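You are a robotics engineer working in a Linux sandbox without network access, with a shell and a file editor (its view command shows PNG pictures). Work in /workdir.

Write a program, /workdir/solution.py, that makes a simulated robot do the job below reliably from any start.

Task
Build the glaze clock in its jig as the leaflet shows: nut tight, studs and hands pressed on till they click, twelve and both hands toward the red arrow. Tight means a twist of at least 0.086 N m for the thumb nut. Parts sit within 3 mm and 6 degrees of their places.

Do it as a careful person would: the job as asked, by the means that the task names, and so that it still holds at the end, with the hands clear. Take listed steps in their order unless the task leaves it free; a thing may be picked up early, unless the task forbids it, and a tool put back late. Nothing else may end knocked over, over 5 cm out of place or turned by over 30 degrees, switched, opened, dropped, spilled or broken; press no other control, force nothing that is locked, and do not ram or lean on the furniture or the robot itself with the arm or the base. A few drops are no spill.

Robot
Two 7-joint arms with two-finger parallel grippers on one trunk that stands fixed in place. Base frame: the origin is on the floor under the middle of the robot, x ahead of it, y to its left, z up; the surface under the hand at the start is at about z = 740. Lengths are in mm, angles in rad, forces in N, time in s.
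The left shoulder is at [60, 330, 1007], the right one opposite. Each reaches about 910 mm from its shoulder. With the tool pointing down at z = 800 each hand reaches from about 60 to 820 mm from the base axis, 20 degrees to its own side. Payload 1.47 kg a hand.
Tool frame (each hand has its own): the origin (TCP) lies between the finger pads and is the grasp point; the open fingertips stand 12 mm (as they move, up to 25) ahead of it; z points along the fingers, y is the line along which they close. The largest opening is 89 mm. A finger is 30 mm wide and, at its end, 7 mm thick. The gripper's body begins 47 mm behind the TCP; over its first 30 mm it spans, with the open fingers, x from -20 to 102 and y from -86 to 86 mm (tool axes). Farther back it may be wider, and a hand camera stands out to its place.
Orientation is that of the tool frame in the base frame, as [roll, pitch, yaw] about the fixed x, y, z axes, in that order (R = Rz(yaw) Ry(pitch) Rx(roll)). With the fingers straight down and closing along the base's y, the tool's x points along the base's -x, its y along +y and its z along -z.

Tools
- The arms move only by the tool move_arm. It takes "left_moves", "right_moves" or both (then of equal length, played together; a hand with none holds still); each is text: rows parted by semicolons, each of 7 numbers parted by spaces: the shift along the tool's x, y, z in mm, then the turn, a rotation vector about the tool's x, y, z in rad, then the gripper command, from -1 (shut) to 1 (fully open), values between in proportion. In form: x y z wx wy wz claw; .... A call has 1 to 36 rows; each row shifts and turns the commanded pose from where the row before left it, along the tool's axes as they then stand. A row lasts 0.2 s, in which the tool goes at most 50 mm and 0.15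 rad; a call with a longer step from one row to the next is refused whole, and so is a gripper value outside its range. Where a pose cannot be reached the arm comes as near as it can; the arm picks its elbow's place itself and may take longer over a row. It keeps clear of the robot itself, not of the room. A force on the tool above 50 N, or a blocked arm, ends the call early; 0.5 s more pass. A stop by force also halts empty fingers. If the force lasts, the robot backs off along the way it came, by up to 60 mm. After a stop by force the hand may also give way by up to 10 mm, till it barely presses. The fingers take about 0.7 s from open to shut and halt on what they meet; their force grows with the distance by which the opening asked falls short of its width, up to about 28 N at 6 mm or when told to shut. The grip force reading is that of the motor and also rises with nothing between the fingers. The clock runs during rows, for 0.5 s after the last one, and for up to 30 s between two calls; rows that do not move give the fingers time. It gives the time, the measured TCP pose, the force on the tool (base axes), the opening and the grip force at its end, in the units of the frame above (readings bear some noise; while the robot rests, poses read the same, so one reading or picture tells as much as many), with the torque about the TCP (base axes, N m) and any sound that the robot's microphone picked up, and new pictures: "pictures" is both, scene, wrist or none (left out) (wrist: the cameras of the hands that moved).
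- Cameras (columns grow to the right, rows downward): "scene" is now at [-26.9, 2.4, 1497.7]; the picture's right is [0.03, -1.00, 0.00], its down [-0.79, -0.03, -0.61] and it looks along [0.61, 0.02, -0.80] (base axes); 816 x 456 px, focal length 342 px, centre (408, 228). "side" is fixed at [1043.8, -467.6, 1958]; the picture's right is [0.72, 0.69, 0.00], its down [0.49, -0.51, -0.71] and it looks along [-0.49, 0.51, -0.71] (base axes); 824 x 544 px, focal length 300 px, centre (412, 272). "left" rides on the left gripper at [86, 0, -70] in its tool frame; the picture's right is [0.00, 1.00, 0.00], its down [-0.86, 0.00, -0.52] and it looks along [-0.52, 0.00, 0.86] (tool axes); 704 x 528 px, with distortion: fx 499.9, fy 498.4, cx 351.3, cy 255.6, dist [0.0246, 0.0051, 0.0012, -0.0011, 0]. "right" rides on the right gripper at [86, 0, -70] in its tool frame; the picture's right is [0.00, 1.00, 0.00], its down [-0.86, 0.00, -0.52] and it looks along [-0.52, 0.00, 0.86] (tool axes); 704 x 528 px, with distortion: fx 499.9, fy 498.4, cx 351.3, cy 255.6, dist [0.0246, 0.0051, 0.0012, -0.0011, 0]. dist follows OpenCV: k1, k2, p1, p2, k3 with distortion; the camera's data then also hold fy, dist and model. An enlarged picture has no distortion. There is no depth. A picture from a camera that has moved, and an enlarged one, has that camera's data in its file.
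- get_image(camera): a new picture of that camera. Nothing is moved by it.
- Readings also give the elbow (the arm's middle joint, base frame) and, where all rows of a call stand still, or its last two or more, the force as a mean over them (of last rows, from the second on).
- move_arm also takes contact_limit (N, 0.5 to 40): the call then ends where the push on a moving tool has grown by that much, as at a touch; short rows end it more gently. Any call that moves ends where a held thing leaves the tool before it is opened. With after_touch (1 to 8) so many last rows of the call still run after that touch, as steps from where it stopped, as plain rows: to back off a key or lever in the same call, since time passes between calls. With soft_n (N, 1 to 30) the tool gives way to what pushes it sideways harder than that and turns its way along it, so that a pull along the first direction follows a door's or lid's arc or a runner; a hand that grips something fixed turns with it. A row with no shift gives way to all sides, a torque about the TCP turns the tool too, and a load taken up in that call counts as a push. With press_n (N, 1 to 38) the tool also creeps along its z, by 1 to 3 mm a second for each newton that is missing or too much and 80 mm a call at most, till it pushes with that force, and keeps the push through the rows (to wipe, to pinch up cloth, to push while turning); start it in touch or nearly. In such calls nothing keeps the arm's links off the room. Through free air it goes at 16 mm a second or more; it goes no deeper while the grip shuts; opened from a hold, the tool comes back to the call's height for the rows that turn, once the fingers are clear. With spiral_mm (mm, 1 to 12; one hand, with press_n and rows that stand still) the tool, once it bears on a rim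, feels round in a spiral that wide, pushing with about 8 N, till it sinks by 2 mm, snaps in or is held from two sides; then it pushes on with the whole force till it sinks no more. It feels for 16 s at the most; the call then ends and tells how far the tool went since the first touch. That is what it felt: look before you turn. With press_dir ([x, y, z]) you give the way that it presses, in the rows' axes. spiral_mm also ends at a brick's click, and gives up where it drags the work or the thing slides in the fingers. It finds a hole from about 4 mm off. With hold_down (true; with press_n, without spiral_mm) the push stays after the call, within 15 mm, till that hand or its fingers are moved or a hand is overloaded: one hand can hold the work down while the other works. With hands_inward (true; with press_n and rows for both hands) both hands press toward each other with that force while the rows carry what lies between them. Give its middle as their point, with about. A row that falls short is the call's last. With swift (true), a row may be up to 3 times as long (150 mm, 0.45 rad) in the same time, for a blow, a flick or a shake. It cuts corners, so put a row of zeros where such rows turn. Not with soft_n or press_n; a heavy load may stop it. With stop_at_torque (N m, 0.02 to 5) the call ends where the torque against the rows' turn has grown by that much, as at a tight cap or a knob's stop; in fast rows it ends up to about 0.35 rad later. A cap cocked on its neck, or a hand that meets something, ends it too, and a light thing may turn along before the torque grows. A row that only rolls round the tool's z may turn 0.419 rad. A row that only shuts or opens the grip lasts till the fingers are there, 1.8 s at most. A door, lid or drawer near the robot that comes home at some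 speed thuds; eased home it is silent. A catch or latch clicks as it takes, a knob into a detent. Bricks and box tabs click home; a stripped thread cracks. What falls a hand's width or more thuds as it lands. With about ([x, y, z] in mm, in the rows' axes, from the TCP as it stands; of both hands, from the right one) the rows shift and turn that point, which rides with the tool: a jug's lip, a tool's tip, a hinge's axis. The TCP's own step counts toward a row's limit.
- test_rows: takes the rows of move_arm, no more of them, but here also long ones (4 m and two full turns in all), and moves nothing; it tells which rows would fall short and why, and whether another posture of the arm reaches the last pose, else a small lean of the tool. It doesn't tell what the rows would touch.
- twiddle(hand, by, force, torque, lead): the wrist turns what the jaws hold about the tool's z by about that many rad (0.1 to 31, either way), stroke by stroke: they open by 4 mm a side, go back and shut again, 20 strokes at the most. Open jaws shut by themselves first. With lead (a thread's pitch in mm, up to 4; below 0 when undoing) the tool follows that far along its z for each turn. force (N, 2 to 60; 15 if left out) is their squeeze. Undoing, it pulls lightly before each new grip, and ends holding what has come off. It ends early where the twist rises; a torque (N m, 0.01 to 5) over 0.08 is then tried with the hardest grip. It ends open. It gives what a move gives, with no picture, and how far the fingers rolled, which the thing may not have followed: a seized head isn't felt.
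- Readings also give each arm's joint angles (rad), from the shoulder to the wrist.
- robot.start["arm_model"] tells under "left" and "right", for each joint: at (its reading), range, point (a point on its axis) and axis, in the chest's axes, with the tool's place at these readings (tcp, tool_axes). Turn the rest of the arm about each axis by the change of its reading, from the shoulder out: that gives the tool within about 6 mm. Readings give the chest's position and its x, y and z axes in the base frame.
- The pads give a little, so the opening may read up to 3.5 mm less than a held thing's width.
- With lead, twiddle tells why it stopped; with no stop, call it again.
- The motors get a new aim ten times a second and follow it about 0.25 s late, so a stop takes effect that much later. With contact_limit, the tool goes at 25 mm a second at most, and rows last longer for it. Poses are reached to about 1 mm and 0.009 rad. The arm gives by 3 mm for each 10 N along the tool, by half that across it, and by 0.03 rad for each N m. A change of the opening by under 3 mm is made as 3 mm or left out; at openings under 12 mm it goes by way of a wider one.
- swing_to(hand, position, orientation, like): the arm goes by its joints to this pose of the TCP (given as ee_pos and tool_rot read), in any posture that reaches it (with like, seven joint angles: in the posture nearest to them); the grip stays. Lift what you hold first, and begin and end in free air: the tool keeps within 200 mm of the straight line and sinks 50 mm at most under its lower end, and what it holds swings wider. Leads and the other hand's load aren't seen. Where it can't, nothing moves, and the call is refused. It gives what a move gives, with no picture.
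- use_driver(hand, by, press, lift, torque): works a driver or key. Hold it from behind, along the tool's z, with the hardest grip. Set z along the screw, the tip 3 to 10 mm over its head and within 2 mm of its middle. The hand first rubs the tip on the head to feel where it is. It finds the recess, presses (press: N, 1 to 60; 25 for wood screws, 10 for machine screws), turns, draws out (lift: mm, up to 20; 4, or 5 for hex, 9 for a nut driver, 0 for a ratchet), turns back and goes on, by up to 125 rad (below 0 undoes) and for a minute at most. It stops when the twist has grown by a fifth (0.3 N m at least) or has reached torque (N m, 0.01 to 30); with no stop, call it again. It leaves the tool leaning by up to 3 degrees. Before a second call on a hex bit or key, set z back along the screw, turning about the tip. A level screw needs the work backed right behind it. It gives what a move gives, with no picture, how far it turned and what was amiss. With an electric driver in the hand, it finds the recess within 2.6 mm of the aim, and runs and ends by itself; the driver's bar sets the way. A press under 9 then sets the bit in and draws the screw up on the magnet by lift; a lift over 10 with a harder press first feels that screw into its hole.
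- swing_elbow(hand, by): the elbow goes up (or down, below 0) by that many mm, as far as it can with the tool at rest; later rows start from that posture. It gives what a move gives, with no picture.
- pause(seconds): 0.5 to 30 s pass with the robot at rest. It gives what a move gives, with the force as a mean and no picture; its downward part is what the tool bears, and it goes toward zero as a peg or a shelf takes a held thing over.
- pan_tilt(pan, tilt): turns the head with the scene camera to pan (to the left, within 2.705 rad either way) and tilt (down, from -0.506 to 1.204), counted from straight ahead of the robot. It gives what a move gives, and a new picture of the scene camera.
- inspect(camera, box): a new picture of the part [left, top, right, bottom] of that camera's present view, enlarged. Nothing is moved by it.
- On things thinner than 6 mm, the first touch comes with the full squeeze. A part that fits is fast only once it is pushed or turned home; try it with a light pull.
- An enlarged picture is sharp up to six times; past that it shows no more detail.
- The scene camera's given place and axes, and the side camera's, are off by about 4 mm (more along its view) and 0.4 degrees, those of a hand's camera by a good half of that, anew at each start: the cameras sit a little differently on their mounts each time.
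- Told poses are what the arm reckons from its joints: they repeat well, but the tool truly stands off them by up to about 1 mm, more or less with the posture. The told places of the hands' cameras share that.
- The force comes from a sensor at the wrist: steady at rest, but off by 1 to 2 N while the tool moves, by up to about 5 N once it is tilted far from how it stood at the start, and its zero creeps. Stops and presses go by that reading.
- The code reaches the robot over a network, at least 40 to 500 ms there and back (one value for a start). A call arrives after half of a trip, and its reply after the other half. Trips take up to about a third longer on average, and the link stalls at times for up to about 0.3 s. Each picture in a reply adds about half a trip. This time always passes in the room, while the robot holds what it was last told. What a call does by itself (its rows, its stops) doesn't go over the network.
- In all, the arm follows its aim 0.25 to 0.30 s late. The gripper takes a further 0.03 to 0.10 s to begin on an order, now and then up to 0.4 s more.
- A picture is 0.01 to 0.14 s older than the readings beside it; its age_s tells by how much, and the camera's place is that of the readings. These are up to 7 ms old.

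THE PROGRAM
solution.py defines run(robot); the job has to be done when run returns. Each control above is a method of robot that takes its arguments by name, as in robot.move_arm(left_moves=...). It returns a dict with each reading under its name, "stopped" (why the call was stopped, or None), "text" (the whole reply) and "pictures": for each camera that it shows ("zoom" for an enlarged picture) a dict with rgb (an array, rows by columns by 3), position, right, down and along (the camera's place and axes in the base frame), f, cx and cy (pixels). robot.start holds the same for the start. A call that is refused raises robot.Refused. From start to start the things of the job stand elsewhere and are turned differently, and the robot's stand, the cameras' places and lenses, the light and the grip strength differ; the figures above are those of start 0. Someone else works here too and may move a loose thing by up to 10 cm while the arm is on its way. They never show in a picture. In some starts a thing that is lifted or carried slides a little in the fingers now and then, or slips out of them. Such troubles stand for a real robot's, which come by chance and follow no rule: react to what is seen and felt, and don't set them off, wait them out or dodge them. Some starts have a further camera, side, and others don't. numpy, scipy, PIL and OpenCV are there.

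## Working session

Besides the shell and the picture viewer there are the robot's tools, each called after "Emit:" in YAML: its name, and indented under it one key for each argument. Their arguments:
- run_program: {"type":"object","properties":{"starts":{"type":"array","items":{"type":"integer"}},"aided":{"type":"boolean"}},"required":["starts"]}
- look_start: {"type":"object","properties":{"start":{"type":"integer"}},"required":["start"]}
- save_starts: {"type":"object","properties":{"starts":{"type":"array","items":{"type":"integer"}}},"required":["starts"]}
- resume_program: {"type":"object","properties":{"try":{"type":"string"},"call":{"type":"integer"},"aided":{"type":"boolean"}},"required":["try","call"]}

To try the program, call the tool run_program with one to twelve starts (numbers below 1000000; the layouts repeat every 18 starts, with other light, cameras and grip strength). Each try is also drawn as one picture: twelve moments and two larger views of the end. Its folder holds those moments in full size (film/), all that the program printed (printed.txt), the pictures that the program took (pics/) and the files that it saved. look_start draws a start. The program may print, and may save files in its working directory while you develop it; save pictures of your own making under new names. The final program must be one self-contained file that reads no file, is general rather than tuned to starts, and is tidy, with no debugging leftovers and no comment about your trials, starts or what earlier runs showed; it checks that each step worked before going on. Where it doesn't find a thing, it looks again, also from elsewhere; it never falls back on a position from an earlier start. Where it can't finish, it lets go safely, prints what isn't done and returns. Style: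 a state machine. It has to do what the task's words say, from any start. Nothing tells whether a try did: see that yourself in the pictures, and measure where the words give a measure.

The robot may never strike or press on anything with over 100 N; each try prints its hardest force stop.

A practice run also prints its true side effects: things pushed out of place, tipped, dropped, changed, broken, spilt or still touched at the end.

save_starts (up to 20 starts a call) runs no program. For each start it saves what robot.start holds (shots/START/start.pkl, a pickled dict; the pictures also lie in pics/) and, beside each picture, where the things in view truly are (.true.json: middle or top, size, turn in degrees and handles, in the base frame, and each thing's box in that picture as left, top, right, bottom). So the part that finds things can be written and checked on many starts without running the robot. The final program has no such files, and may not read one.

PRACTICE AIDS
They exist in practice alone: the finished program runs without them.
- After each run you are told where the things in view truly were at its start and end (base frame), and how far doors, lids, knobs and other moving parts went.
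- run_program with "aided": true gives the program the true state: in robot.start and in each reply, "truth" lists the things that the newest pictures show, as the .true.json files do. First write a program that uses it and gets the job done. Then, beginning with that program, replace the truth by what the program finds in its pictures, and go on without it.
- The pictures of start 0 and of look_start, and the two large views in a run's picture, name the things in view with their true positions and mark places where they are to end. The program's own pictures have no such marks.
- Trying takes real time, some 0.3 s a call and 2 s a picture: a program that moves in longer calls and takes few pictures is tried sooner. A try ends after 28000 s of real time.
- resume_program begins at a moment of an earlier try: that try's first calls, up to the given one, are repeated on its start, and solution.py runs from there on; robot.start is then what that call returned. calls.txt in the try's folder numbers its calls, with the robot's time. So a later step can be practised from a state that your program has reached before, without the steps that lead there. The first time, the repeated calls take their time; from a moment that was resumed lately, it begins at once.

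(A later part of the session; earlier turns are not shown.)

```bash
cd /workdir && cat src/80_job.py
```

```text
# --------------------------------------------------------------------------
# The job, as a state machine
# --------------------------------------------------------------------------

NUT_PITCH = 1.0
NUT_TORQUE = 0.13                 # N m; safely over what counts as tight
SETBACKS_FOR_A_PART = 9
STEPS_FOR_A_PART = 80


class State(Enum):
    PREPARE = auto()
    SURVEY = auto()
    NEXT_PART = auto()
    LOCATE = auto()
    SEARCH = auto()
    TAKE_LARGE_PART = auto()
    TAKE_FITTING = auto()
    TAKE_STUD = auto()
    HAND_OVER = auto()
    SET_ON = auto()
    TURN_FACE = auto()
    TIGHTEN_NUT = auto()
    PRESS_HOME = auto()
    PUSH_HOME = auto()
    CHECK_MOVEMENT = auto()
    CHECK_FACE = auto()
    CHECK_PART = auto()
    INSPECT = auto()
    RECOVER = auto()
    FINISH = auto()
    DONE = auto()


@dataclass
class Placing:
    """How a part is put in its place."""
    arm: Arm
    seat: np.ndarray
    stance: np.ndarray = None     # the tool's pose as it let go of the part
    fast: bool = False            # whether the part has been felt or heard to go home
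    retries: int = 1              # how often it may be set on again without a new grip


class Job:
    """Each state has a method of its name, which does one step and gives the state to follow."""

    def __init__(self, robot):
        self.robot = robot
        self.crew = Handlers(robot)
        self.bench = self.crew.bench
        self.placer, self.picker = self.crew.arms
        self.part = None              # the part that is being worked on
        self.searched = False         # whether a search has just turned it up
        self.placing = None           # how it is put in its place, once that has been chosen
        self.placed = {}              # the placings of the parts that have been let go there
        self.steps, self.setbacks = Counter(), Counter()
        self.trouble, self.astray = "it took too many tries", []

    def run(self):
        state = State.PREPARE
        while state is not State.DONE:
            self.steps[self.part] += 1
            if self.steps[self.part] == STEPS_FOR_A_PART:
                state = State.RECOVER
            note(f"== {state.name} {self.part.name if self.part else ''}")
            try:
                state = getattr(self, state.name.lower())()
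            except Setback as setback:
                note(f"!! {setback}")
                self.trouble = setback
                self.setbacks[self.part] += 1
                stuck = self.setbacks[self.part] > SETBACKS_FOR_A_PART + 3
                state = State.DONE if stuck else State.RECOVER
        self.report()

    def report(self):
        left = [part.name for part in LEAFLET_ORDER if part not in self.bench.fitted]
        if left:
            print(f"Not fitted: {', '.join(left)}; {self.trouble}.")
        elif self.astray:
            print(f"All parts are on, but not pointing to the arrow: {', '.join(self.astray)}.")
        else:
            print("The clock is built.")

    # Getting to know the bench

    def prepare(self):
        for arm in self.crew.arms:
            arm.calibrate(self.robot.start["pictures"][arm.side])
        return State.SURVEY

    def survey(self):
        crew, bench = self.crew, self.bench
        for arm in crew.arms:
            arm.swing(crew.parking(arm, 1140.0))
        views = crew.scene_close_ups()
        plan = Plan(views, *bench.area(), TABLE_Z + 10, 4)
        bench.frames.clear()
        for board in BOARDS:
            frame = board.find(plan, all_yaws(10), ~bench.cover(plan, margin=25))
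            if frame is None:
                raise Setback(f"the {board.name} is not in view")
            bench[board] = frame
        bench.take_stock(views)
        told_jig = bench[JIG]
        near = [crew.measure_board(board) for board in reversed(BOARDS)]
        crew.correct(views, told_jig)
        bench.frames = {board: bench[board] for board in BOARDS}
        bench.take_stock(views)
        for view, board in zip(near, reversed(BOARDS)):
            bench.see_studs(view, place(bench[board]), 170)
        self.placer, self.picker = crew.nearest_first(place(bench[JIG]) + 20 * Y)
        return State.NEXT_PART

    def next_part(self):
        """Follows the leaflet; studs that the face would cover are laid aside before it goes on."""
        bench = self.bench
        self.heed_pops()
        part = next((part for part in LEAFLET_ORDER if part not in bench.fitted), None)
        if part is None:
            return State.INSPECT
        if part is FACE:
            part = next((stud for stud in STUDS if self.in_the_way(stud)), FACE)
        if part is not self.part:
            self.part, self.crew.failed_grips = part, []
        self.placing, self.searched = self.placed.get(part), False
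        if self.placing:
            return self.checking()
        if part is NUT and abs(bench.yaw_error(FACE)) > 0.035 and self.steps[NUT] < 12:
            return State.TURN_FACE
        return State.LOCATE

    def heed_pops(self):
        """Where a pop was heard, the parts that had clicked home no longer count as fast."""
        bench = self.bench
        for arm in self.crew.arms:
            for spot, part in product(arm.pops, (*STUDS, *HANDS)):
                covered = part is HOUR_HAND and MINUTE_HAND in self.placed
                if (part in bench.fitted and not covered
                        and flat_distance(spot, place(bench[part])) < 50):
                    self.placed[part].fast = False
                    bench.fitted.remove(part)
            arm.pops.clear()

    def in_the_way(self, stud):
        bench = self.bench
        return (stud in bench.frames and self.setbacks[stud] < 3 and
                flat_distance(apply(bench[stud], STUD_MIDDLE), place(bench[JIG])) < RIM_OUTSIDE + 45)

    def locate(self):
        """Looks closely at the place where the part was last seen."""
        crew, bench, part = self.crew, self.bench, self.part
        if part not in bench.frames:
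            return State.SEARCH
        known = bench[part]
        distance = {MOVEMENT: 220, FACE: 270}.get(part, 175)
        by_picker = part in STUDS and flat_distance(place(known), self.picker.chain.shoulder) < 740
        view = crew.look(place(known), distance, [self.picker, self.placer] if by_picker else None)
        seen = part.measure(view, known) if part in FITTINGS else Sighting()
        if seen.merit < 0.6:
            seen = bench.see(view, part, place(known), 150 if part is FACE else 115)
        expected = seen.merit and flat_distance(place(seen.frame), place(known)) < 25
        trusted = self.searched or expected and self.setbacks[part] < 2
        if seen.merit < ((0.35 if trusted else 0.7) if part in STUDS else 0.5):
            note("not seen " + part.name, view)
            if self.searched:
                raise Setback(f"the {part.name} does not show from near")
            return State.SEARCH
        bench[part] = seen.frame
        note("located " + part.name, view, bench[part], part.outline)
        if part not in STUDS and STUDS[-1] not in bench.fitted:
            bench.see_studs(view, place(bench[part]), 150)
        if part in STUDS:
            return State.TAKE_STUD
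        return State.TAKE_FITTING if part in FITTINGS else State.TAKE_LARGE_PART

    def search(self):
        """Looks over the whole table with the hands' cameras, from the last known place outward."""
        crew, bench, part = self.crew, self.bench, self.part
        jig = place(bench[JIG])
        last = place(bench.frames.pop(part)) if part in bench.frames else jig
        shift = 35 * toward(2.4 * self.setbacks[part])
        points = [at_height(jig + shift + (x, y, 0), TABLE_Z + 40) for x in (-130, 50)
                  for y in range(-420, 421, 210)]
        best = Sighting()
        for point in [last, *sorted(points, key=lambda point: flat_distance(point, last))]:
            try:
                view = crew.look(bench.on_floor(point), 310)
            except OutOfReach:
                continue
            seen = bench.see(view, part, point, 230)
            note(f"search {part.name}", view, seen.frame, part.outline)
            if seen.merit:
                seen.merit -= 0.12 * sum(flat_distance(place(tool), place(seen.frame)) < 25
                                         for tool in crew.failed_grips)
            best = max(best, seen, key=lambda sighting: sighting.merit)
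            if best.merit > (0.78 if part in STUDS else 0.6):
                break
        if best.merit < 0.35:
            raise Setback(f"the {part.name} is nowhere to be seen")
        bench[part], self.searched = best.frame, True
        return State.LOCATE

    # Taking the parts

    def take_large_part(self):
        crew, bench, part = self.crew, self.bench, self.part
        seat = flat_pose(bench.seat(part), yaw_of(bench[JIG]))
        grips = movement_grips if part is MOVEMENT else face_grips
        grip = crew.best_grip(part, grips([self.placer, self.picker], bench[part], seat))
        crew.take(part, grip)
        self.placing = Placing(grip.arm, seat)
        return State.SET_ON

    def take_fitting(self):
        crew, bench, part = self.crew, self.bench, self.part
        frame, seat = bench[part], flat_pose(bench.seat(part), yaw_of(bench[JIG]))
        grip = crew.best_grip(part, fitting_grips(crew.nearest_first(place(frame)), part, frame, seat,
                                                  bench.on_floor(place(frame))[2] + 0.3))
        crew.take(part, grip)
        self.placing = Placing(grip.arm, grip.goal @ grip.arm.load.held)
        return State.SET_ON

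    def stud_grip(self, stud):
        """By its peg if its turn has come and that can be done, and else by its head."""
        bench, frame = self.bench, self.bench[stud]
        floor = bench.on_floor(place(frame))[2]
        grips = list(head_grips([self.picker, self.placer], frame, floor))
        if stud is self.part and NUT in bench.fitted and abs(frame[2, 2]) < 0.15:
            grips.append(peg_grip(self.picker, frame, floor))
        return self.crew.best_grip(stud, grips)

    def take_stud(self):
        """Takes the stud by its peg, or first lays it or a stud that hems it in somewhere else."""
        crew, bench, stud = self.crew, self.bench, self.part
        grip = self.stud_grip(stud)
        neighbours = [other for other in bench.loose_studs() if other in bench.frames
                      and 0 < flat_distance(place(bench[other]), place(bench[stud])) < 45]
        for other in neighbours:
            room = grip.room if grip else -6
            if room < 0 and (aside := self.stud_grip(other)) and aside.room > room + 2:
                stud, grip = other, aside
        crew.take(stud, grip)
        if grip.slide:
            grip.arm.load.held = pose((-FINGER_HALF_WIDTH, 0, grip.arm.load.held[2, 3]),
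                                      turn(-math.pi / 2 * Y))
            return State.HAND_OVER
        crew.shift_stud(grip.arm, self.picker)
        return State.NEXT_PART

    def stud_stance(self):
        """The stud's seat, and how the placer has to hold it: clear of the rim, and leaning if far."""
        bench, arm = self.bench, self.placer
        hole = bench.seat(self.part)
        outward = heading(hole - place(bench[FACE]))
        ways = []
        for side, pitch in product((1, -1), (0, 0.06, 0.12, 0.2, 0.3)):
            seat = flat_pose(hole, outward + (side < 0) * math.pi)
            tool = fingers_at(hole + max(4.5 - 14 * pitch, 1.8) * Z, yaw_of(seat), 2 * STUD_RADIUS,
                              side * pitch, side * (5 - 12 * pitch))
            if arm.reaches(tool) and arm.reaches(lifted(tool, 50)):
                cramped = max(12 - self.crew.room(tool, 22, (FACE, *STUDS)), 0)
                ways.append((strain(arm, tool) + cramped + 20 * pitch, seat, inverse(tool) @ seat))
        if not ways:
            raise Setback(f"the hole for the {self.part.name} is out of reach")
        return min(ways, key=lambda way: way[0])[1:]

    def hand_over(self):
        """The picker offers the head, and the placer takes it from behind, crosswise."""
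        crew, picker, placer, stud = self.crew, self.picker, self.placer, self.part
        seat, held = self.stud_stance()
        side = placer.sign
        to_peg, picker_z = unit([0, -side, -1]), unit([0, side, -1])
        spot = place(self.bench[JIG]) + (-30, -side * 135, 70)
        offer = pose((0, 0, 0), np.c_[to_peg, np.cross(picker_z, to_peg), picker_z])
        crew.travel(picker, shifted(offer, spot - apply(offer, place(picker.load.held))))
        crew.check_load(picker)
        frame = pose(place(picker.tool @ picker.load.held),
                     np.c_[X, np.cross(-to_peg, X), -to_peg])
        tool = frame @ inverse(held)
        crew.go(placer, shifted(tool, -80 * to_peg), 44)
        placer.move(shifted(tool, -30 * to_peg), step=CAREFUL)
        view = placer.view()
        fit = fit_outline([view], frame, head_outline, [2, 2, 1, .05, .05, 0], [4, 2, 1, 0.5])
        note("offered " + stud.name, view, fit, head_outline)
        note(f"      offer change {np.round(place(inverse(frame) @ fit.frame), 2)} {np.round(turn_vector((inverse(frame) @ fit.frame)[:3, :3]), 3)}")
        crew.check_load(picker)
        if fit.share > 0.35:
            tool = fit.frame @ inverse(held)
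        placer.move(tool @ pose(-15 * Z), step=CAREFUL, opening=28)
        if placer.feel_to(tool) > 3:
            raise Setback(f"the fingers met the {stud.name} too soon")
        placer.grip(SHUT)
        if not placer.holds(2 * STUD_RADIUS):
            raise Setback(f"the {stud.name} was missed in the air")
        picker.load, placer.load = None, Load(stud, held, frame, 2 * STUD_RADIUS)
        picker.grip(16)
        placer.move(placer.aim @ pose(-25 * Z), step=CAREFUL)
        picker.move(picker.aim @ pose(-50 * Z))
        self.placing = Placing(placer, seat)
        return State.SET_ON

    # Putting a part in its place, and making it fast

    def set_on(self):
        """Holds the part over its place, measures both, and feels it down."""
        crew, bench, part, placing = self.crew, self.bench, self.part, self.placing
        arm, height = placing.arm, bench.first_touch(part)
        view = crew.show_load(arm, placing.seat, height + max(arm.load.margin, 12))
        if part is MOVEMENT:
            crew.measure_jig(view)
        elif part is not FACE:
            crew.measure_face(view, bench.fitted)
        placing.seat = pose(bench.seat(part), placing.seat[:3, :3])
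        arm.clicked = False
        crew.lower(arm, placing.seat, height + (8 if part is FACE else 3))
        if part in (*STUDS, *HANDS):
            return State.PRESS_HOME
        if part is NUT:
            arm.press(4)
        self.leave_on_seat(fast=part is not NUT)
        return State.TIGHTEN_NUT if part is NUT else self.checking()

    def leave_on_seat(self, fast):
        """Between studs the fingers open only just enough to come free."""
        placing = self.placed[self.part] = self.placing
        placing.stance, placing.fast = placing.arm.aim, fast
        self.crew.let_go(placing.arm, 3.2 if self.part in STUDS else 12.0)

    def turn_face(self):
        """Turns the loose face on the shaft by its rim, till its twelve points to the arrow."""
        crew, bench = self.crew, self.bench
        seat = flat_pose(place(bench[FACE]), yaw_of(bench[JIG]))
        grip = crew.best_grip(FACE, face_grips([self.placer, self.picker], bench[FACE], seat))
        tool, arm = crew.shut_on(FACE, grip), grip.arm
        arm.feel_to(pose(place(bench[FACE]), seat[:3, :3]) @ inverse(bench[FACE]) @ tool)
        arm.grip(grip.opening)
        arm.back_off(45 * Z)
        crew.measure_face(crew.look(place(seat), 200, [arm]), bench.fitted)
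        return State.NEXT_PART

    def tighten_nut(self):
        """Runs the nut down, two turns at a time, till the twist tells that it is tight."""
        crew, placing = self.crew, self.placing
        middle = place(placing.seat)
        ways = [(arm, fingers_at(middle + 3 * Z, arm.facing(middle), 2 * NUT.radius))
                for arm in (placing.arm, crew.other(placing.arm))]
        arm, tool = next((way for way in ways if way[0].reaches(way[1], 30)), ways[0])
        placing.arm, placing.stance = arm, tool
        crew.travel(arm, lifted(tool, 35), 2 * NUT.radius + 10)
        for _ in range(7):
            if arm.feel_to(pose(place(tool), arm.aim[:3, :3])) > 3:
                raise Setback("the fingers met something beside the nut")
            reply = arm.call("twiddle", hand=arm.side, by=2 * math.tau, force=15, torque=NUT_TORQUE,
                             lead=NUT_PITCH)
            arm.aim, arm.opening = arm.tool, arm.width
            if "rose to the torque" in reply["text"]:
                placing.fast = True
                arm.back_off(45 * Z)
                return State.CHECK_PART
        raise Setback("the nut does not come tight")

    def press_home(self):
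        """Presses the held part in, no harder than it takes to make it click."""
        arm = self.placing.arm
        arm.press_till_click((12, 17, 22))
        note(f"      seat miss {np.round(place(arm.tool @ arm.load.held) - place(self.placing.seat), 2)}")
        self.leave_on_seat(fast=arm.clicked)
        return State.CHECK_PART

    def push_home(self):
        """Pushes on top of a part with the fingertips; on the hour hand they straddle the pin."""
        arm, part, placing = self.placer, self.part, self.placing
        top = place(placing.seat) + (STUD_TOP if part in STUDS else part.height) * Z
        opening = 6.0 if part is HOUR_HAND else SHUT
        tool = min((fingers_at(top, yaw_of(placing.stance) + flip, opening) for flip in (0, math.pi)),
                   key=lambda tool: strain(arm, tool))
        self.crew.travel(arm, lifted(tool, 30), opening)
        arm.move(lifted(tool, 12), step=CAREFUL)
        arm.clicked = False
        arm.feel_to(lifted(tool, -2), 3)
        note(f"      top at {arm.tool[2, 3] - tool[2, 3]:.1f}")
        arm.press_till_click((20, 26, 32))
        note(f"      top at {arm.tool[2, 3] - tool[2, 3]:.1f}")
        placing.fast = arm.clicked or abs(arm.tool[2, 3] - tool[2, 3]) < 1.5
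        arm.back_off(45 * Z)
        return State.CHECK_PART

    # Checking

    def checking(self):
        return {MOVEMENT: State.CHECK_MOVEMENT, FACE: State.CHECK_FACE}.get(self.part,
                                                                            State.CHECK_PART)

    def accept(self, frame):
        self.bench[self.part] = frame
        self.bench.fitted.append(self.part)
        return State.NEXT_PART

    def reject(self):
        """From here on the part counts as a loose one again."""
        del self.placed[self.part]
        return Setback(f"the {self.part.name} does not sit in its place")

    def check_movement(self):
        crew, arm, seat = self.crew, self.placing.arm, self.placing.seat
        views = []
        for roll in (0.5, -1.0):
            crew.travel(arm, pose(place(seat) + 125 * Z,
                                  pointing_down(arm.facing(place(seat)) + arm.sign * roll)),
                        FULL_OPENING)
            views.append(arm.view())
        fit = fit_outline(views, seat, MOVEMENT.outline, [2, 2, 3, 0, 0, .05], [4, 2, 1, 0.5])
        note("seated movement", views[0], fit, MOVEMENT.outline)
        note(f"      off {np.round(place(inverse(seat) @ fit.frame), 2)} {yaw_of(inverse(seat) @ fit.frame):.3f}")
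        if fit.share < 0.55 or not lies_near(fit.frame, seat, 3.8, 0.07):
            raise self.reject()
        for view in views:
            self.bench.see_studs(view, place(seat), 150)
        return self.accept(pose(at_height(place(fit.frame), seat[2, 3]), fit.frame[:3, :3]))

    def check_face(self):
        seat = self.placing.seat
        view = self.crew.look(place(seat), 200, [self.placing.arm])
        fit = fit_outline([view], seat, FACE.outline, [2, 2, 4, .05, .05, .05], [5, 3, 2, 1, 0.5])
        note("seated face", view, fit, FACE.outline)
        if fit.share < 0.55 or not lies_near(fit.frame, seat, 3.5, 0.06):
            raise self.reject()
        return self.accept(upright(fit.frame))

    def check_part(self):
        """Looks whether the part sits on its seat, and goes on only if it is fast there."""
        crew, bench, part, placing = self.crew, self.bench, self.part, self.placing
        crew.travel(placing.arm, lifted(placing.stance, 50), 50)
        view = placing.arm.view()
        bench[part] = placing.seat
        crew.measure_face(view, [*bench.fitted, part])
        seat = placing.seat = pose(bench.seat(part), placing.seat[:3, :3])
        fit = part.fit_seated(view, seat)
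        note("check " + part.name, view, fit, part.outline)
        note(f"      sits {np.round(place(fit.frame) - place(seat), 2)} {yaw_of(inverse(seat) @ fit.frame):.3f}")
        shown, proud = fit.share > 0.45, fit.frame[2, 3] - seat[2, 3]
        if placing.fast and not (shown and proud > (2.5 if part in (WASHER, NUT) else part.caught)):
            return self.accept(pose(place(seat), fit.frame[:3, :3]) if shown else seat)
        placing.fast = False
        if shown and part is not WASHER and proud < part.caught + 1:
            return State.TIGHTEN_NUT if part is NUT else State.PUSH_HOME
        bench[part] = fit.frame if shown else seat
        raise self.reject()

    def inspect(self):
        """A last look at the whole clock."""
        crew, bench = self.crew, self.bench
        view = crew.look(place(bench[FACE]), 220, [self.placer, self.picker])
        note("final", view)
        crew.measure_face(view, bench.fitted)
        self.astray = [part.name for part in (FACE, *HANDS) if abs(bench.yaw_error(part)) > 0.1]
        note(f"      yaw {[round(bench.yaw_error(part), 3) for part in (FACE, *HANDS)]}")
        return State.FINISH

    # When a step has not worked

    def recover(self):
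        """Brings the hands clear; what they still hold is tried again, or else put down."""
        crew, bench = self.crew, self.bench
        for arm in (self.placer, self.picker):
            arm.aim = arm.tool
            if arm.load and arm.empty:
                below = bench.on_floor(place(arm.aim @ arm.load.held))
                bench[arm.load.part], arm.load = pose(below), None
            if not arm.load and arm.opening == SHUT and not arm.empty:
                arm.grip(arm.width + 8)
            if arm.aim[2, 3] < TRAVEL_HEIGHT + 60:
                handing_over = abs(arm.aim[2, 1]) > 0.6
                arm.back_off(40 * (-arm.aim[:3, 2] if handing_over else Z))
        given_up = (self.setbacks[self.part] > SETBACKS_FOR_A_PART
                    or self.steps[self.part] >= STEPS_FOR_A_PART)
        if self.placing and self.placing.arm.load and self.placing.retries and not given_up:
            self.placing.retries -= 1
            return State.SET_ON
        for arm in (self.placer, self.picker):
            if arm.load and arm.load.part in STUDS:
                crew.shift_stud(arm, self.picker)
            elif arm.load:
                crew.lay_down(arm, arm.load.source @ inverse(arm.load.held), 45, 12)
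        if given_up:
            return State.FINISH
        return State.SURVEY if self.part is None else State.NEXT_PART

    def finish(self):
        for arm in self.crew.arms:
            self.crew.park(arm)
        return State.DONE


def run(robot):
    Job(robot).run()
```

```bash
cd /workdir && cat src/60_arm.py src/70_crew.py
```

```text
# --------------------------------------------------------------------------
# One arm
# --------------------------------------------------------------------------

ROWS_IN_A_CALL = 36
FAST, CAREFUL, FEELING = 46.0, 20.0, 3.0          # mm in a row
SHUT = 0.0
WRIST_LENGTH = 200.0


class Setback(Exception):
    """A step did not work out; it may work when it is tried again."""


class OutOfReach(Setback):
    """No arm can take up a pose."""


@dataclass
class Load:
    """What a hand holds."""
    part: object
    held: np.ndarray      # its frame in the tool frame
    source: np.ndarray    # its frame where it was taken
    width: float

    def __post_init__(self):
        self.first_axis = self.held[:3, 2]

    @property
    def askew(self):
        return angle_between(self.held[:3, 2], self.first_axis) > self.part.askew

    @property
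    def step(self):
        """The face hangs to one side of the fingers, and every jolt tips it further."""
        return CAREFUL / 2 if self.part is FACE else CAREFUL

    @property
    def margin(self):
        """The room that it needs on its way, as it may sag or slide."""
        return {MOVEMENT: 30, FACE: 45}.get(self.part, 0)

    def points(self):
        points = [solid.hull()[::2] for solid in self.part.solids(self.held)]
        if self.part is FACE:
            points.append(apply(self.held, at_height(grid(56, 56, 8), -DIAL_THICKNESS)))
        return np.concatenate(points)

    def fit(self, view, tool):
        """Finds it in the fingers, where it may have slid or swung about the pads."""
        def guess(slid, swung=0.0, along=0.0):
            pads = pose((tip_ahead(self.width) - 6) * Z)
            return tool @ pads @ pose((along, 0, slid), turn(swung * Y)) @ inverse(pads) @ self.held

        def fit_from(frame, play):
            return fit_outline([view], frame, self.part.outline, play, [4, 2, 1, 0.5, 0.5],
                               axes=tool[:3, :3])

        steady = fit_from(guess(0), self.part.play)
        if self.part is FACE:
            slips = product(range(0, 17, 4), np.linspace(-0.6, 0.6, 19), range(-12, 13, 4))
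            fits = [FACE.fit_anyhow(view, [guess(*slip) for slip in slips])]
        else:
            slips = product(range(0, 29 if self.part is MOVEMENT else 9, 4),
                            np.linspace(-0.4, 0.4, 9), (-4, 0, 4))
            play = np.maximum(self.part.play, (5, 0, 5, 0, .2, 0))
            fits = [fit_from(guess(*slip), play) for slip in slips]
        share, gain = self.part.proof
        better = [fit for fit in fits if fit.share > share and fit.seen > 0.6 * steady.seen
                  and fit.closeness > steady.closeness + gain]
        return max(better, key=lambda fit: fit.closeness, default=steady)


class Chain:
    """The arm's joints, to know what it reaches with its elbow up."""

    def __init__(self, start, side):
        model, chest = start["arm_model"][side], np.array(start["chest axes"]).T
        self.angles, self.limits = np.array(model["at"]), np.array(model["range"])
        self.points = np.array(model["point"]) @ chest.T + start["chest position"]
        self.axes = unit(np.array(model["axis"]) @ chest.T)
        self.tool = pose(chest @ model["tcp"] + start["chest position"],
                         Rotation.from_matrix(chest @ np.array(model["tool_axes"]).T).as_matrix())
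        self.shoulder = self.points[0]

    def forward(self, angles):
        frame, points, axes = np.eye(4), [], []
        for point, axis, change in zip(self.points, self.axes, angles - self.angles):
            points.append(apply(frame, point))
            axes.append(frame[:3, :3] @ axis)
            rotation = turn(axis * change)
            frame = frame @ pose(point - rotation @ point, rotation)
        return frame @ self.tool, np.array(points), np.array(axes)

    def solve(self, target):
        """The joint angles for a pose of the tool, or None."""
        wrist = apply(target, -WRIST_LENGTH * Z) - self.shoulder
        angles = np.array([np.sign(self.axes[0, 2]) * heading(wrist), 0.4, 0, 1.7, 0, 1.3, 0])
        tool, _, axes = self.forward(angles)
        left = tool[:3, :3].T @ target[:3, :3]
        angles[6] = (math.atan2(left[1, 0] - left[0, 1], left[0, 0] + left[1, 1])
                     * np.sign(axes[6] @ tool[:3, 2]))
        free = [0, 1, 3, 4, 5, 6]
        for _ in range(40):
            tool, points, axes = self.forward(angles)
            error = np.r_[(place(target) - place(tool)) / 300,
                          turn_vector(target[:3, :3] @ tool[:3, :3].T)]
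            if np.abs(error).max() < 3e-4:
                angles[6] = wrap(angles[6])
                within = (angles > self.limits[:, 0] + 0.12) & (angles < self.limits[:, 1] - 0.12)
                return angles if within.all() else None
            rates = np.r_[np.cross(axes, place(tool) - points).T / 300, axes.T][:, free]
            step = rates.T @ np.linalg.solve(rates @ rates.T + 3e-4 * np.eye(6), error)
            angles[free] += step * min(1, 0.5 / np.abs(step).max())
        return None


class Arm:
    """Moves one hand, and keeps track of the pose and the opening last asked of it."""

    def __init__(self, robot, readings, side):
        self.robot, self.readings, self.side = robot, readings, side
        self.sign = 1 if side == "left" else -1
        self.chain = Chain(robot.start, side)
        self.aim, self.opening = self.tool, self.width
        self.told_mount = inverse(self.tool) @ told_camera(robot.start["pictures"][side])
        self.mount, self.mount_share, self.gain = self.told_mount, 0.0, None
        self.load = None
        self.clicked = False          # whether a part has been heard to go home
        self.pops = []                # where the hand was when one was heard to come loose

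    @property
    def tool(self):
        return pose(self.readings[self.side + "_ee_pos"],
                    Rotation.from_euler("xyz", self.readings[self.side + "_tool_rot"]).as_matrix())

    @property
    def width(self):
        return float(self.readings[self.side + "_width"])

    @property
    def empty(self):
        """Whether the fingers have shut on nothing."""
        return self.width < 1.5

    @property
    def flipped(self):
        """Whether the wrist has gone over to its other side, where it reaches less far."""
        return abs(self.readings[self.side + "_joint angles"][4]) > 1.9

    @property
    def twisted(self):
        """Whether the upper arm or the forearm has wound far round itself."""
        return abs(self.readings[self.side + "_joint angles"][2]) > 0.6 or self.flipped

    @property
    def elbow_aside(self):
        """How far the elbow has wandered from straight over the line to the wrist."""
        wrist = apply(self.tool, -WRIST_LENGTH * Z)
        elbow = self.readings[self.side + "_elbow"] - self.chain.shoulder
        return abs(elbow @ toward(self.facing(wrist) + math.pi / 2))

    def call(self, control, **arguments):
        try:
            reply = getattr(self.robot, control)(**arguments)
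        except self.robot.Refused as refusal:
            raise Setback(f"{control} was refused: {refusal}") from refusal
        heard = " ".join(line for line in reply["text"].splitlines() if line.startswith("heard"))
        self.clicked |= "snap" in heard or "click" in heard
        if "pop" in heard:
            self.pops.append(place(self.tool))
        self.readings.update(reply)
        if "leant on" in reply["text"]:
            reply["stopped"] = "stopped, as it leant on something"
        return reply

    def nears(self, target):
        """A quick first test of reach."""
        return np.linalg.norm(apply(target, -WRIST_LENGTH * Z) - self.chain.shoulder) < 800

    def reaches(self, target, spare=8.0):
        outward = toward(heading(place(target) - self.chain.shoulder))
        return self.nears(target) and self.chain.solve(shifted(target, spare * outward)) is not None

    def facing(self, point):
        """The yaw of the tool there that leaves the wrist in the middle of its range."""
        return heading(point - self.chain.shoulder)

    def posture(self, frame):
        """A tool's lean from straight down, and its roll away from the middle of the range."""
        lean = turn_onto(-Z, frame[:3, 2])
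        return turn_vector(lean), wrap(heading(lean.T @ frame[:3, 0]) - self.facing(place(frame)))

    def between(self, first, last, step):
        """Poses on the straight way from first to last, one a row; the wrist never winds over."""
        (lean, roll), (end_lean, end_roll) = self.posture(first), self.posture(last)
        near = np.linalg.norm(turn_vector(first[:3, :3].T @ last[:3, :3])) < 0.5
        if near:
            end_roll = roll + wrap(end_roll - roll)
        swing = wrap(self.facing(place(last)) - self.facing(place(first)))
        turning = np.linalg.norm(end_lean - lean) + abs(end_roll - roll + swing)
        count = math.ceil(max(np.linalg.norm(place(last) - place(first)) / step,
                              turning / (0.14 * min(1.0, step / CAREFUL)), 1e-3))
        yaw = self.facing(place(first)) + roll
        return [pose(place(first) + part * (place(last) - place(first)),
                     turn(lean + part * (end_lean - lean))
                     @ pointing_down(yaw + part * (end_roll - roll + swing)))
                for part in np.arange(1, count + 1) / count]

    def play(self, poses, **options):
        """Runs one row for each pose; gives the reply."""
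        for first in range(0, len(poses), ROWS_IN_A_CALL):
            rows = []
            for target in poses[first:first + ROWS_IN_A_CALL]:
                step, self.aim = inverse(self.aim) @ target, target
                numbers = (*place(step), *turn_vector(step[:3, :3]), self.opening / 44.5 - 1)
                rows.append(" ".join(f"{number:.5f}" for number in numbers))
            reply = self.call("move_arm", **{self.side + "_moves": "; ".join(rows)}, **options)
            if reply["stopped"] or "press_n" in options:
                self.aim = self.tool
                break
        return reply

    def move(self, *targets, step=FAST, opening=None):
        """Goes through free air by these poses."""
        if opening is not None:
            self.opening = opening
        poses = [self.aim]
        for target in targets:
            poses += self.between(poses[-1], target, step)
        reply = self.play(poses[1:])
        for _ in range(3):
            if reply["stopped"]:
                raise Setback(f"the {self.side} arm was {reply['stopped']}")
            miss = inverse(self.aim) @ self.tool
            turned = turn_vector(miss[:3, :3])
            if np.linalg.norm(place(miss)) < 1.6 and np.linalg.norm(turned) < 0.015:
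                self.aim = self.aim @ pose(0.4 * place(miss), turn(0.4 * turned))
                return
            reply = self.play([self.aim])
            self.aim = self.tool
            if not reply["stopped"]:
                reply = self.play(self.between(self.aim, targets[-1], min(step, CAREFUL)))
        self.aim = self.tool
        raise Setback(f"the {self.side} arm fell short of its goal")

    def swing(self, target):
        """Goes by the joints, into the posture with the elbow up."""
        angles = self.chain.solve(target)
        orientation = Rotation.from_matrix(target[:3, :3]).as_euler("xyz")
        self.call("swing_to", hand=self.side, position=place(target).tolist(),
                  orientation=orientation.tolist(), like=angles.tolist())
        self.aim = target

    def raise_elbow(self):
        self.call("swing_elbow", hand=self.side, by=400)

    def feel_to(self, target, force=5.0):
        """Goes slowly to a pose, or till it touches; tells how far from the pose it ended."""
        self.play(self.between(self.aim, target, FEELING), contact_limit=force)
        return float(np.linalg.norm(place(self.tool) - place(target)))

    def grip(self, opening):
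        self.opening = opening
        self.play([self.aim])
        return self.width

    def holds(self, width):
        return not self.empty and width - 4.5 < self.width < width + 3

    def back_off(self, way):
        """Leaves the work, and finds out where a press has left its aim."""
        self.play(self.between(self.aim, shifted(self.aim, way), self.load.step if self.load else FAST))
        if np.linalg.norm(place(self.aim) - place(self.tool)) > 1.2:
            self.aim = self.tool

    def press(self, force):
        """Pushes straight down; the aim leans inward, as the arm gives way outward."""
        way = unit(-Z - 0.2 * toward(self.facing(place(self.aim))))
        self.play([self.aim] * 3, press_n=force, press_dir=(self.aim[:3, :3].T @ way).tolist())

    def press_till_click(self, forces):
        """Presses harder and harder till it clicks, and then eases off."""
        for force in forces:
            if not self.clicked:
                self.press(force)
        self.press(3)

    def rub(self, point):
        """Slides the tool over that point while it bears down lightly."""
        way = at_height(point - place(self.aim), 0)
        self.play([shifted(self.aim, part * way) for part in (1 / 3, 2 / 3, 1)], press_n=5,
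                  press_dir=(self.aim[:3, :3].T @ -Z).tolist())

    def calibrate(self, picture):
        """Learns the camera's true place and its white balance, if the picture shows them."""
        mount, share = find_mount(picture)
        if share > max(self.mount_share, 0.4):
            self.mount, self.mount_share = mount, share
        gain = table_gain(picture)
        if gain is not None:
            self.gain = gain

    def view(self, calibrating=False):
        """A new picture of the hand's camera."""
        picture = self.call("get_image", camera=self.side)["pictures"][self.side]
        if calibrating:
            self.calibrate(picture)
        tool = told_camera(picture) @ inverse(self.told_mount)
        view = View(picture, tool @ self.mount, 1 / 255 if self.gain is None else self.gain)
        for side in (-1, 1):
            view.hide(apply(tool, finger_corners(self.width, side)))
        return view

# --------------------------------------------------------------------------
# Both arms at the bench: getting about, and looking
# --------------------------------------------------------------------------

TRAVEL_HEIGHT = TABLE_Z + 82


def scene_tiles(view, low, high, columns, rows):
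    """Boxes of the scene picture that together show this part of the table."""
    boxes = []
    for x0, x1 in zip(*[np.linspace(low[0], high[0], rows + 1)[i:] for i in (0, 1)]):
        corners = view.project([(x, y, TABLE_Z + up) for x in (x0, x1) for y in (low[1], high[1])
                                for up in (0, 20)])
        (left, top), (right, bottom) = np.clip([corners.min(0), corners.max(0)], 0, view.size)
        edges = np.linspace(left, right, columns + 1)
        for first, last in zip(edges, edges[1:]):
            width = max(last - first + 6, (bottom - top + 4) * view.size[0] / view.size[1])
            half = np.minimum(width * view.size / view.size[0], view.size) / 2
            middle = np.clip([(first + last) / 2, (top + bottom) / 2], half, view.size - half)
            boxes.append([int(value) for value in (*(middle - half), *(middle + half))])
    return boxes


class Crew:
    """The two arms and the head, with what they know of the bench."""

    def __init__(self, robot):
        readings = dict(robot.start)
        self.arms = [Arm(robot, readings, side) for side in ("left", "right")]
        self.bench = Bench()
        self.failed_grips = []

    def other(self, arm):
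        return self.arms[1 - self.arms.index(arm)]

    def nearest_first(self, point):
        return sorted(self.arms, key=lambda arm: flat_distance(point, arm.chain.shoulder))

    @staticmethod
    def parking(arm, height=960.0):
        spot = np.array([300.0, arm.sign * 420.0, height])
        return pose(spot, pointing_down(arm.facing(spot)))

    def route(self, arm, target, opening):
        """A low way to a pose on which the hand and its load keep clear of things."""
        points = hand_points(max(arm.width, opening), fine=False)
        if arm.load:
            load = arm.load.points()
            points = np.concatenate([points, load, load - arm.load.margin * arm.aim[2, :3]])
        best = None
        for back, height in product((0, 50, 110), TRAVEL_HEIGHT + np.arange(0, 132, 16)):
            ends = [pose((end[0, 3] - back, end[1, 3], max(end[2, 3], height)), end[:3, :3])
                    for end in (arm.aim, target)]
            swept = np.array([apply(step, points)
                              for step in [ends[0]] + arm.between(*ends, CAREFUL)])
            room = min(self.bench.clearance(swept).min(), swept[..., 2].min() - TABLE_Z)
            if best is None or room > best[0] + 1:
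                best = room, [shifted(ends[0], back * X), *ends, shifted(ends[1], back * X)]
            if room > 10:
                break
        stops = [arm.aim]
        for stop in best[1] + [target]:
            if not np.allclose(stop, stops[-1], atol=1e-3):
                stops.append(stop)
        return stops[1:] or [target]

    def go(self, arm, target, opening=None):
        """Near the leaflets the elbow is raised first, which keeps the wrist away from them."""
        opening = arm.opening if opening is None else opening
        stops, step = self.route(arm, target, opening), arm.load.step if arm.load else FAST
        leaflets = self.bench.leaflets
        if leaflets and leaflets.distance(at_height(place(target), TABLE_Z)) < 150:
            high = stops[:-1] if len(stops) > 1 and target[2, 3] < TRAVEL_HEIGHT else stops
            arm.move(*high, step=step, opening=opening)
            stops = stops[len(high):]
            if arm.elbow_aside > 70:
                arm.raise_elbow()
        if stops:
            arm.move(*stops, step=step, opening=opening)

    def park(self, arm):
        if flat_distance(place(arm.aim), place(self.parking(arm))) > 20:
            self.go(arm, self.parking(arm))
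        if arm.twisted and not arm.load:
            arm.swing(self.parking(arm))

    def travel(self, arm, target, opening=None):
        """Goes to a pose, once the other arm is out of the way."""
        self.park(self.other(arm))
        if arm.flipped and not arm.load and angle_between(arm.aim[:3, 2], -Z) < 0.4:
            self.park(arm)
        self.go(arm, target, opening)

    def lookouts(self, arm, point, distance, margin):
        """Tool poses from which the camera looks down on a point, the best first."""
        points = hand_points(FULL_OPENING, fine=False)
        ways = product((0.33, 0.15, 0.55, 0.0), (0, 0.6, -0.6, 1.3, -1.3, 2.4, -2.4))
        for pitch, roll in sorted(ways, key=lambda way: 3 * abs(way[0] - 0.33) + abs(way[1])):
            rotation = pointing_down(arm.facing(point) + roll, pitch)
            sight = rotation @ NOMINAL_MOUNT[:3, :3] @ unit([0, -0.1, 1])
            target = pose(point - distance * sight - rotation @ place(NOMINAL_MOUNT), rotation)
            line_of_sight = point - np.arange(30.0, 70.0, 10.0)[:, None] * sight
            if (self.bench.clearance(apply(target, points)).min() > 10 and arm.reaches(target)
                    and self.bench.clearance(line_of_sight, (MOVEMENT,)).min() > margin):
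                yield target

    def look(self, point, distance, arms=None, calibrating=False):
        """A picture of that point from the first of these hands that can take one."""
        for margin, further, arm in product((7, -99), (1.0, 1.4), arms or self.nearest_first(point)):
            for target in self.lookouts(arm, point, further * distance, margin):
                self.travel(arm, target, FULL_OPENING)
                return arm.view(calibrating)
        raise OutOfReach(f"no camera can be brought over {np.round(point)}")

    def scene_view(self, box=None):
        if box is None:
            picture = self.arms[0].call("get_image", camera="scene")["pictures"]["scene"]
        else:
            picture = self.arms[0].call("inspect", camera="scene", box=box)["pictures"]["zoom"]
        view = View(picture, gain=table_gain(picture))
        for arm in self.arms:
            view.hide(apply(arm.tool, hand_points(arm.width, fine=False)))
        return view

    def scene_close_ups(self):
        """Finds the jig, and takes enlarged pictures of the table round it."""
        overview = self.scene_view()
        if overview.gain is None:
            raise Setback("the table is not in view")
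        jig = JIG.find(Plan([overview], (200, -700), (1000, 700), TABLE_Z + 12, 5), all_yaws(15))
        if jig is None:
            raise Setback("the jig is not in view")
        self.bench[JIG] = jig
        views = [self.scene_view(box) for box in scene_tiles(overview, *self.bench.area(), 3, 2)]
        gain = np.median([view.gain for view in [overview, *views] if view.gain is not None], 0)
        for view in views:
            view.gain = gain
        return views

    def measure_board(self, board):
        known = self.bench[board]
        view = self.look(place(known), 130 + 1.4 * max(board.half_x, board.half_y), calibrating=True)
        frame, _ = Plan.around([view], place(known), 160, 2).match(board.template(),
                                                                   [yaw_of(known)], 3)
        fit = fit_outline([view], frame, board.outline, [6, 6, 0, 0, 0, .03], [6, 3, 1.5, 0.8], 0.5)
        note("board", view, fit, board.outline)
        if fit.share < 0.4:
            raise Setback(f"the {board.name} could not be measured")
        self.bench[board] = fit.frame
        return view

    def correct(self, views, told_jig):
        """Moves the scene camera's pictures so that they agree with the measured boards."""
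        def outline(eye):
            parts = []
            for board in BOARDS:
                frame = inverse(self.bench[JIG]) @ self.bench[board]
                points, directions = board.outline(apply(inverse(frame), eye))
                parts.append((apply(frame, points), directions @ frame[:3, :3].T))
            return joined(parts)

        fit = fit_outline(views, told_jig, outline, [6, 6, 6, .007, .007, .007], [6, 4, 2, 1], 0.6)
        for view in views:
            view.camera = self.bench[JIG] @ inverse(fit.frame) @ view.camera

    def measure_jig(self, view):
        fit = fit_outline([view], self.bench[JIG], JIG.outline, [2, 2, 0, 0, 0, 0], [4, 2, 1, 0.5], 0.5)
        note(f"      jig change {np.round(place(fit.frame) - place(self.bench[JIG]), 2)} share {fit.share:.2f}/{fit.seen}")
        if fit.share > 0.6:
            self.bench[JIG] = fit.frame

    def measure_face(self, view, mounted):
        """Notes where the face with these parts on it and the shaft are, as this camera has them."""
        bench = self.bench
        on_shaft = [part for part in mounted if part in FITTINGS]
        view = view.less(bench.solids_of(part for part in mounted if part in STUDS))
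        dial = view.less(bench.solids_of(on_shaft))
        for turned in (0, 0.08, -0.08, 0.16, -0.16, 0.24, -0.24):
            fit = fit_outline([dial], bench[FACE] @ flat_pose((0, 0, 0), turned), FACE.outline,
                              [2, 2, 1, 0, 0, .04], [4, 2, 1, 0.5])
            if fit.share > 0.45:
                break
        else:
            raise Setback("the face does not show where it should")
        note(f"      face shift {np.round(place(fit.frame) - place(bench[FACE]), 2)} share {fit.share:.2f}/{fit.seen} yaw {wrap(yaw_of(fit.frame) - yaw_of(bench[JIG])):.3f}")
        bench[FACE] = fit.frame
        if HOUR_HAND not in mounted:
            shaft = fit_shaft(view, fit.frame @ pose(bench.shaft),
                              max((part.seat + part.height for part in on_shaft), default=0))
            note(f"      shaft {np.round(place(inverse(fit.frame) @ shaft.frame), 2)} share {shaft.share:.2f}/{shaft.seen}")
            if shaft.share > 0.7 and shaft.seen > 30:
                bench.shaft = place(inverse(fit.frame) @ shaft.frame)
```

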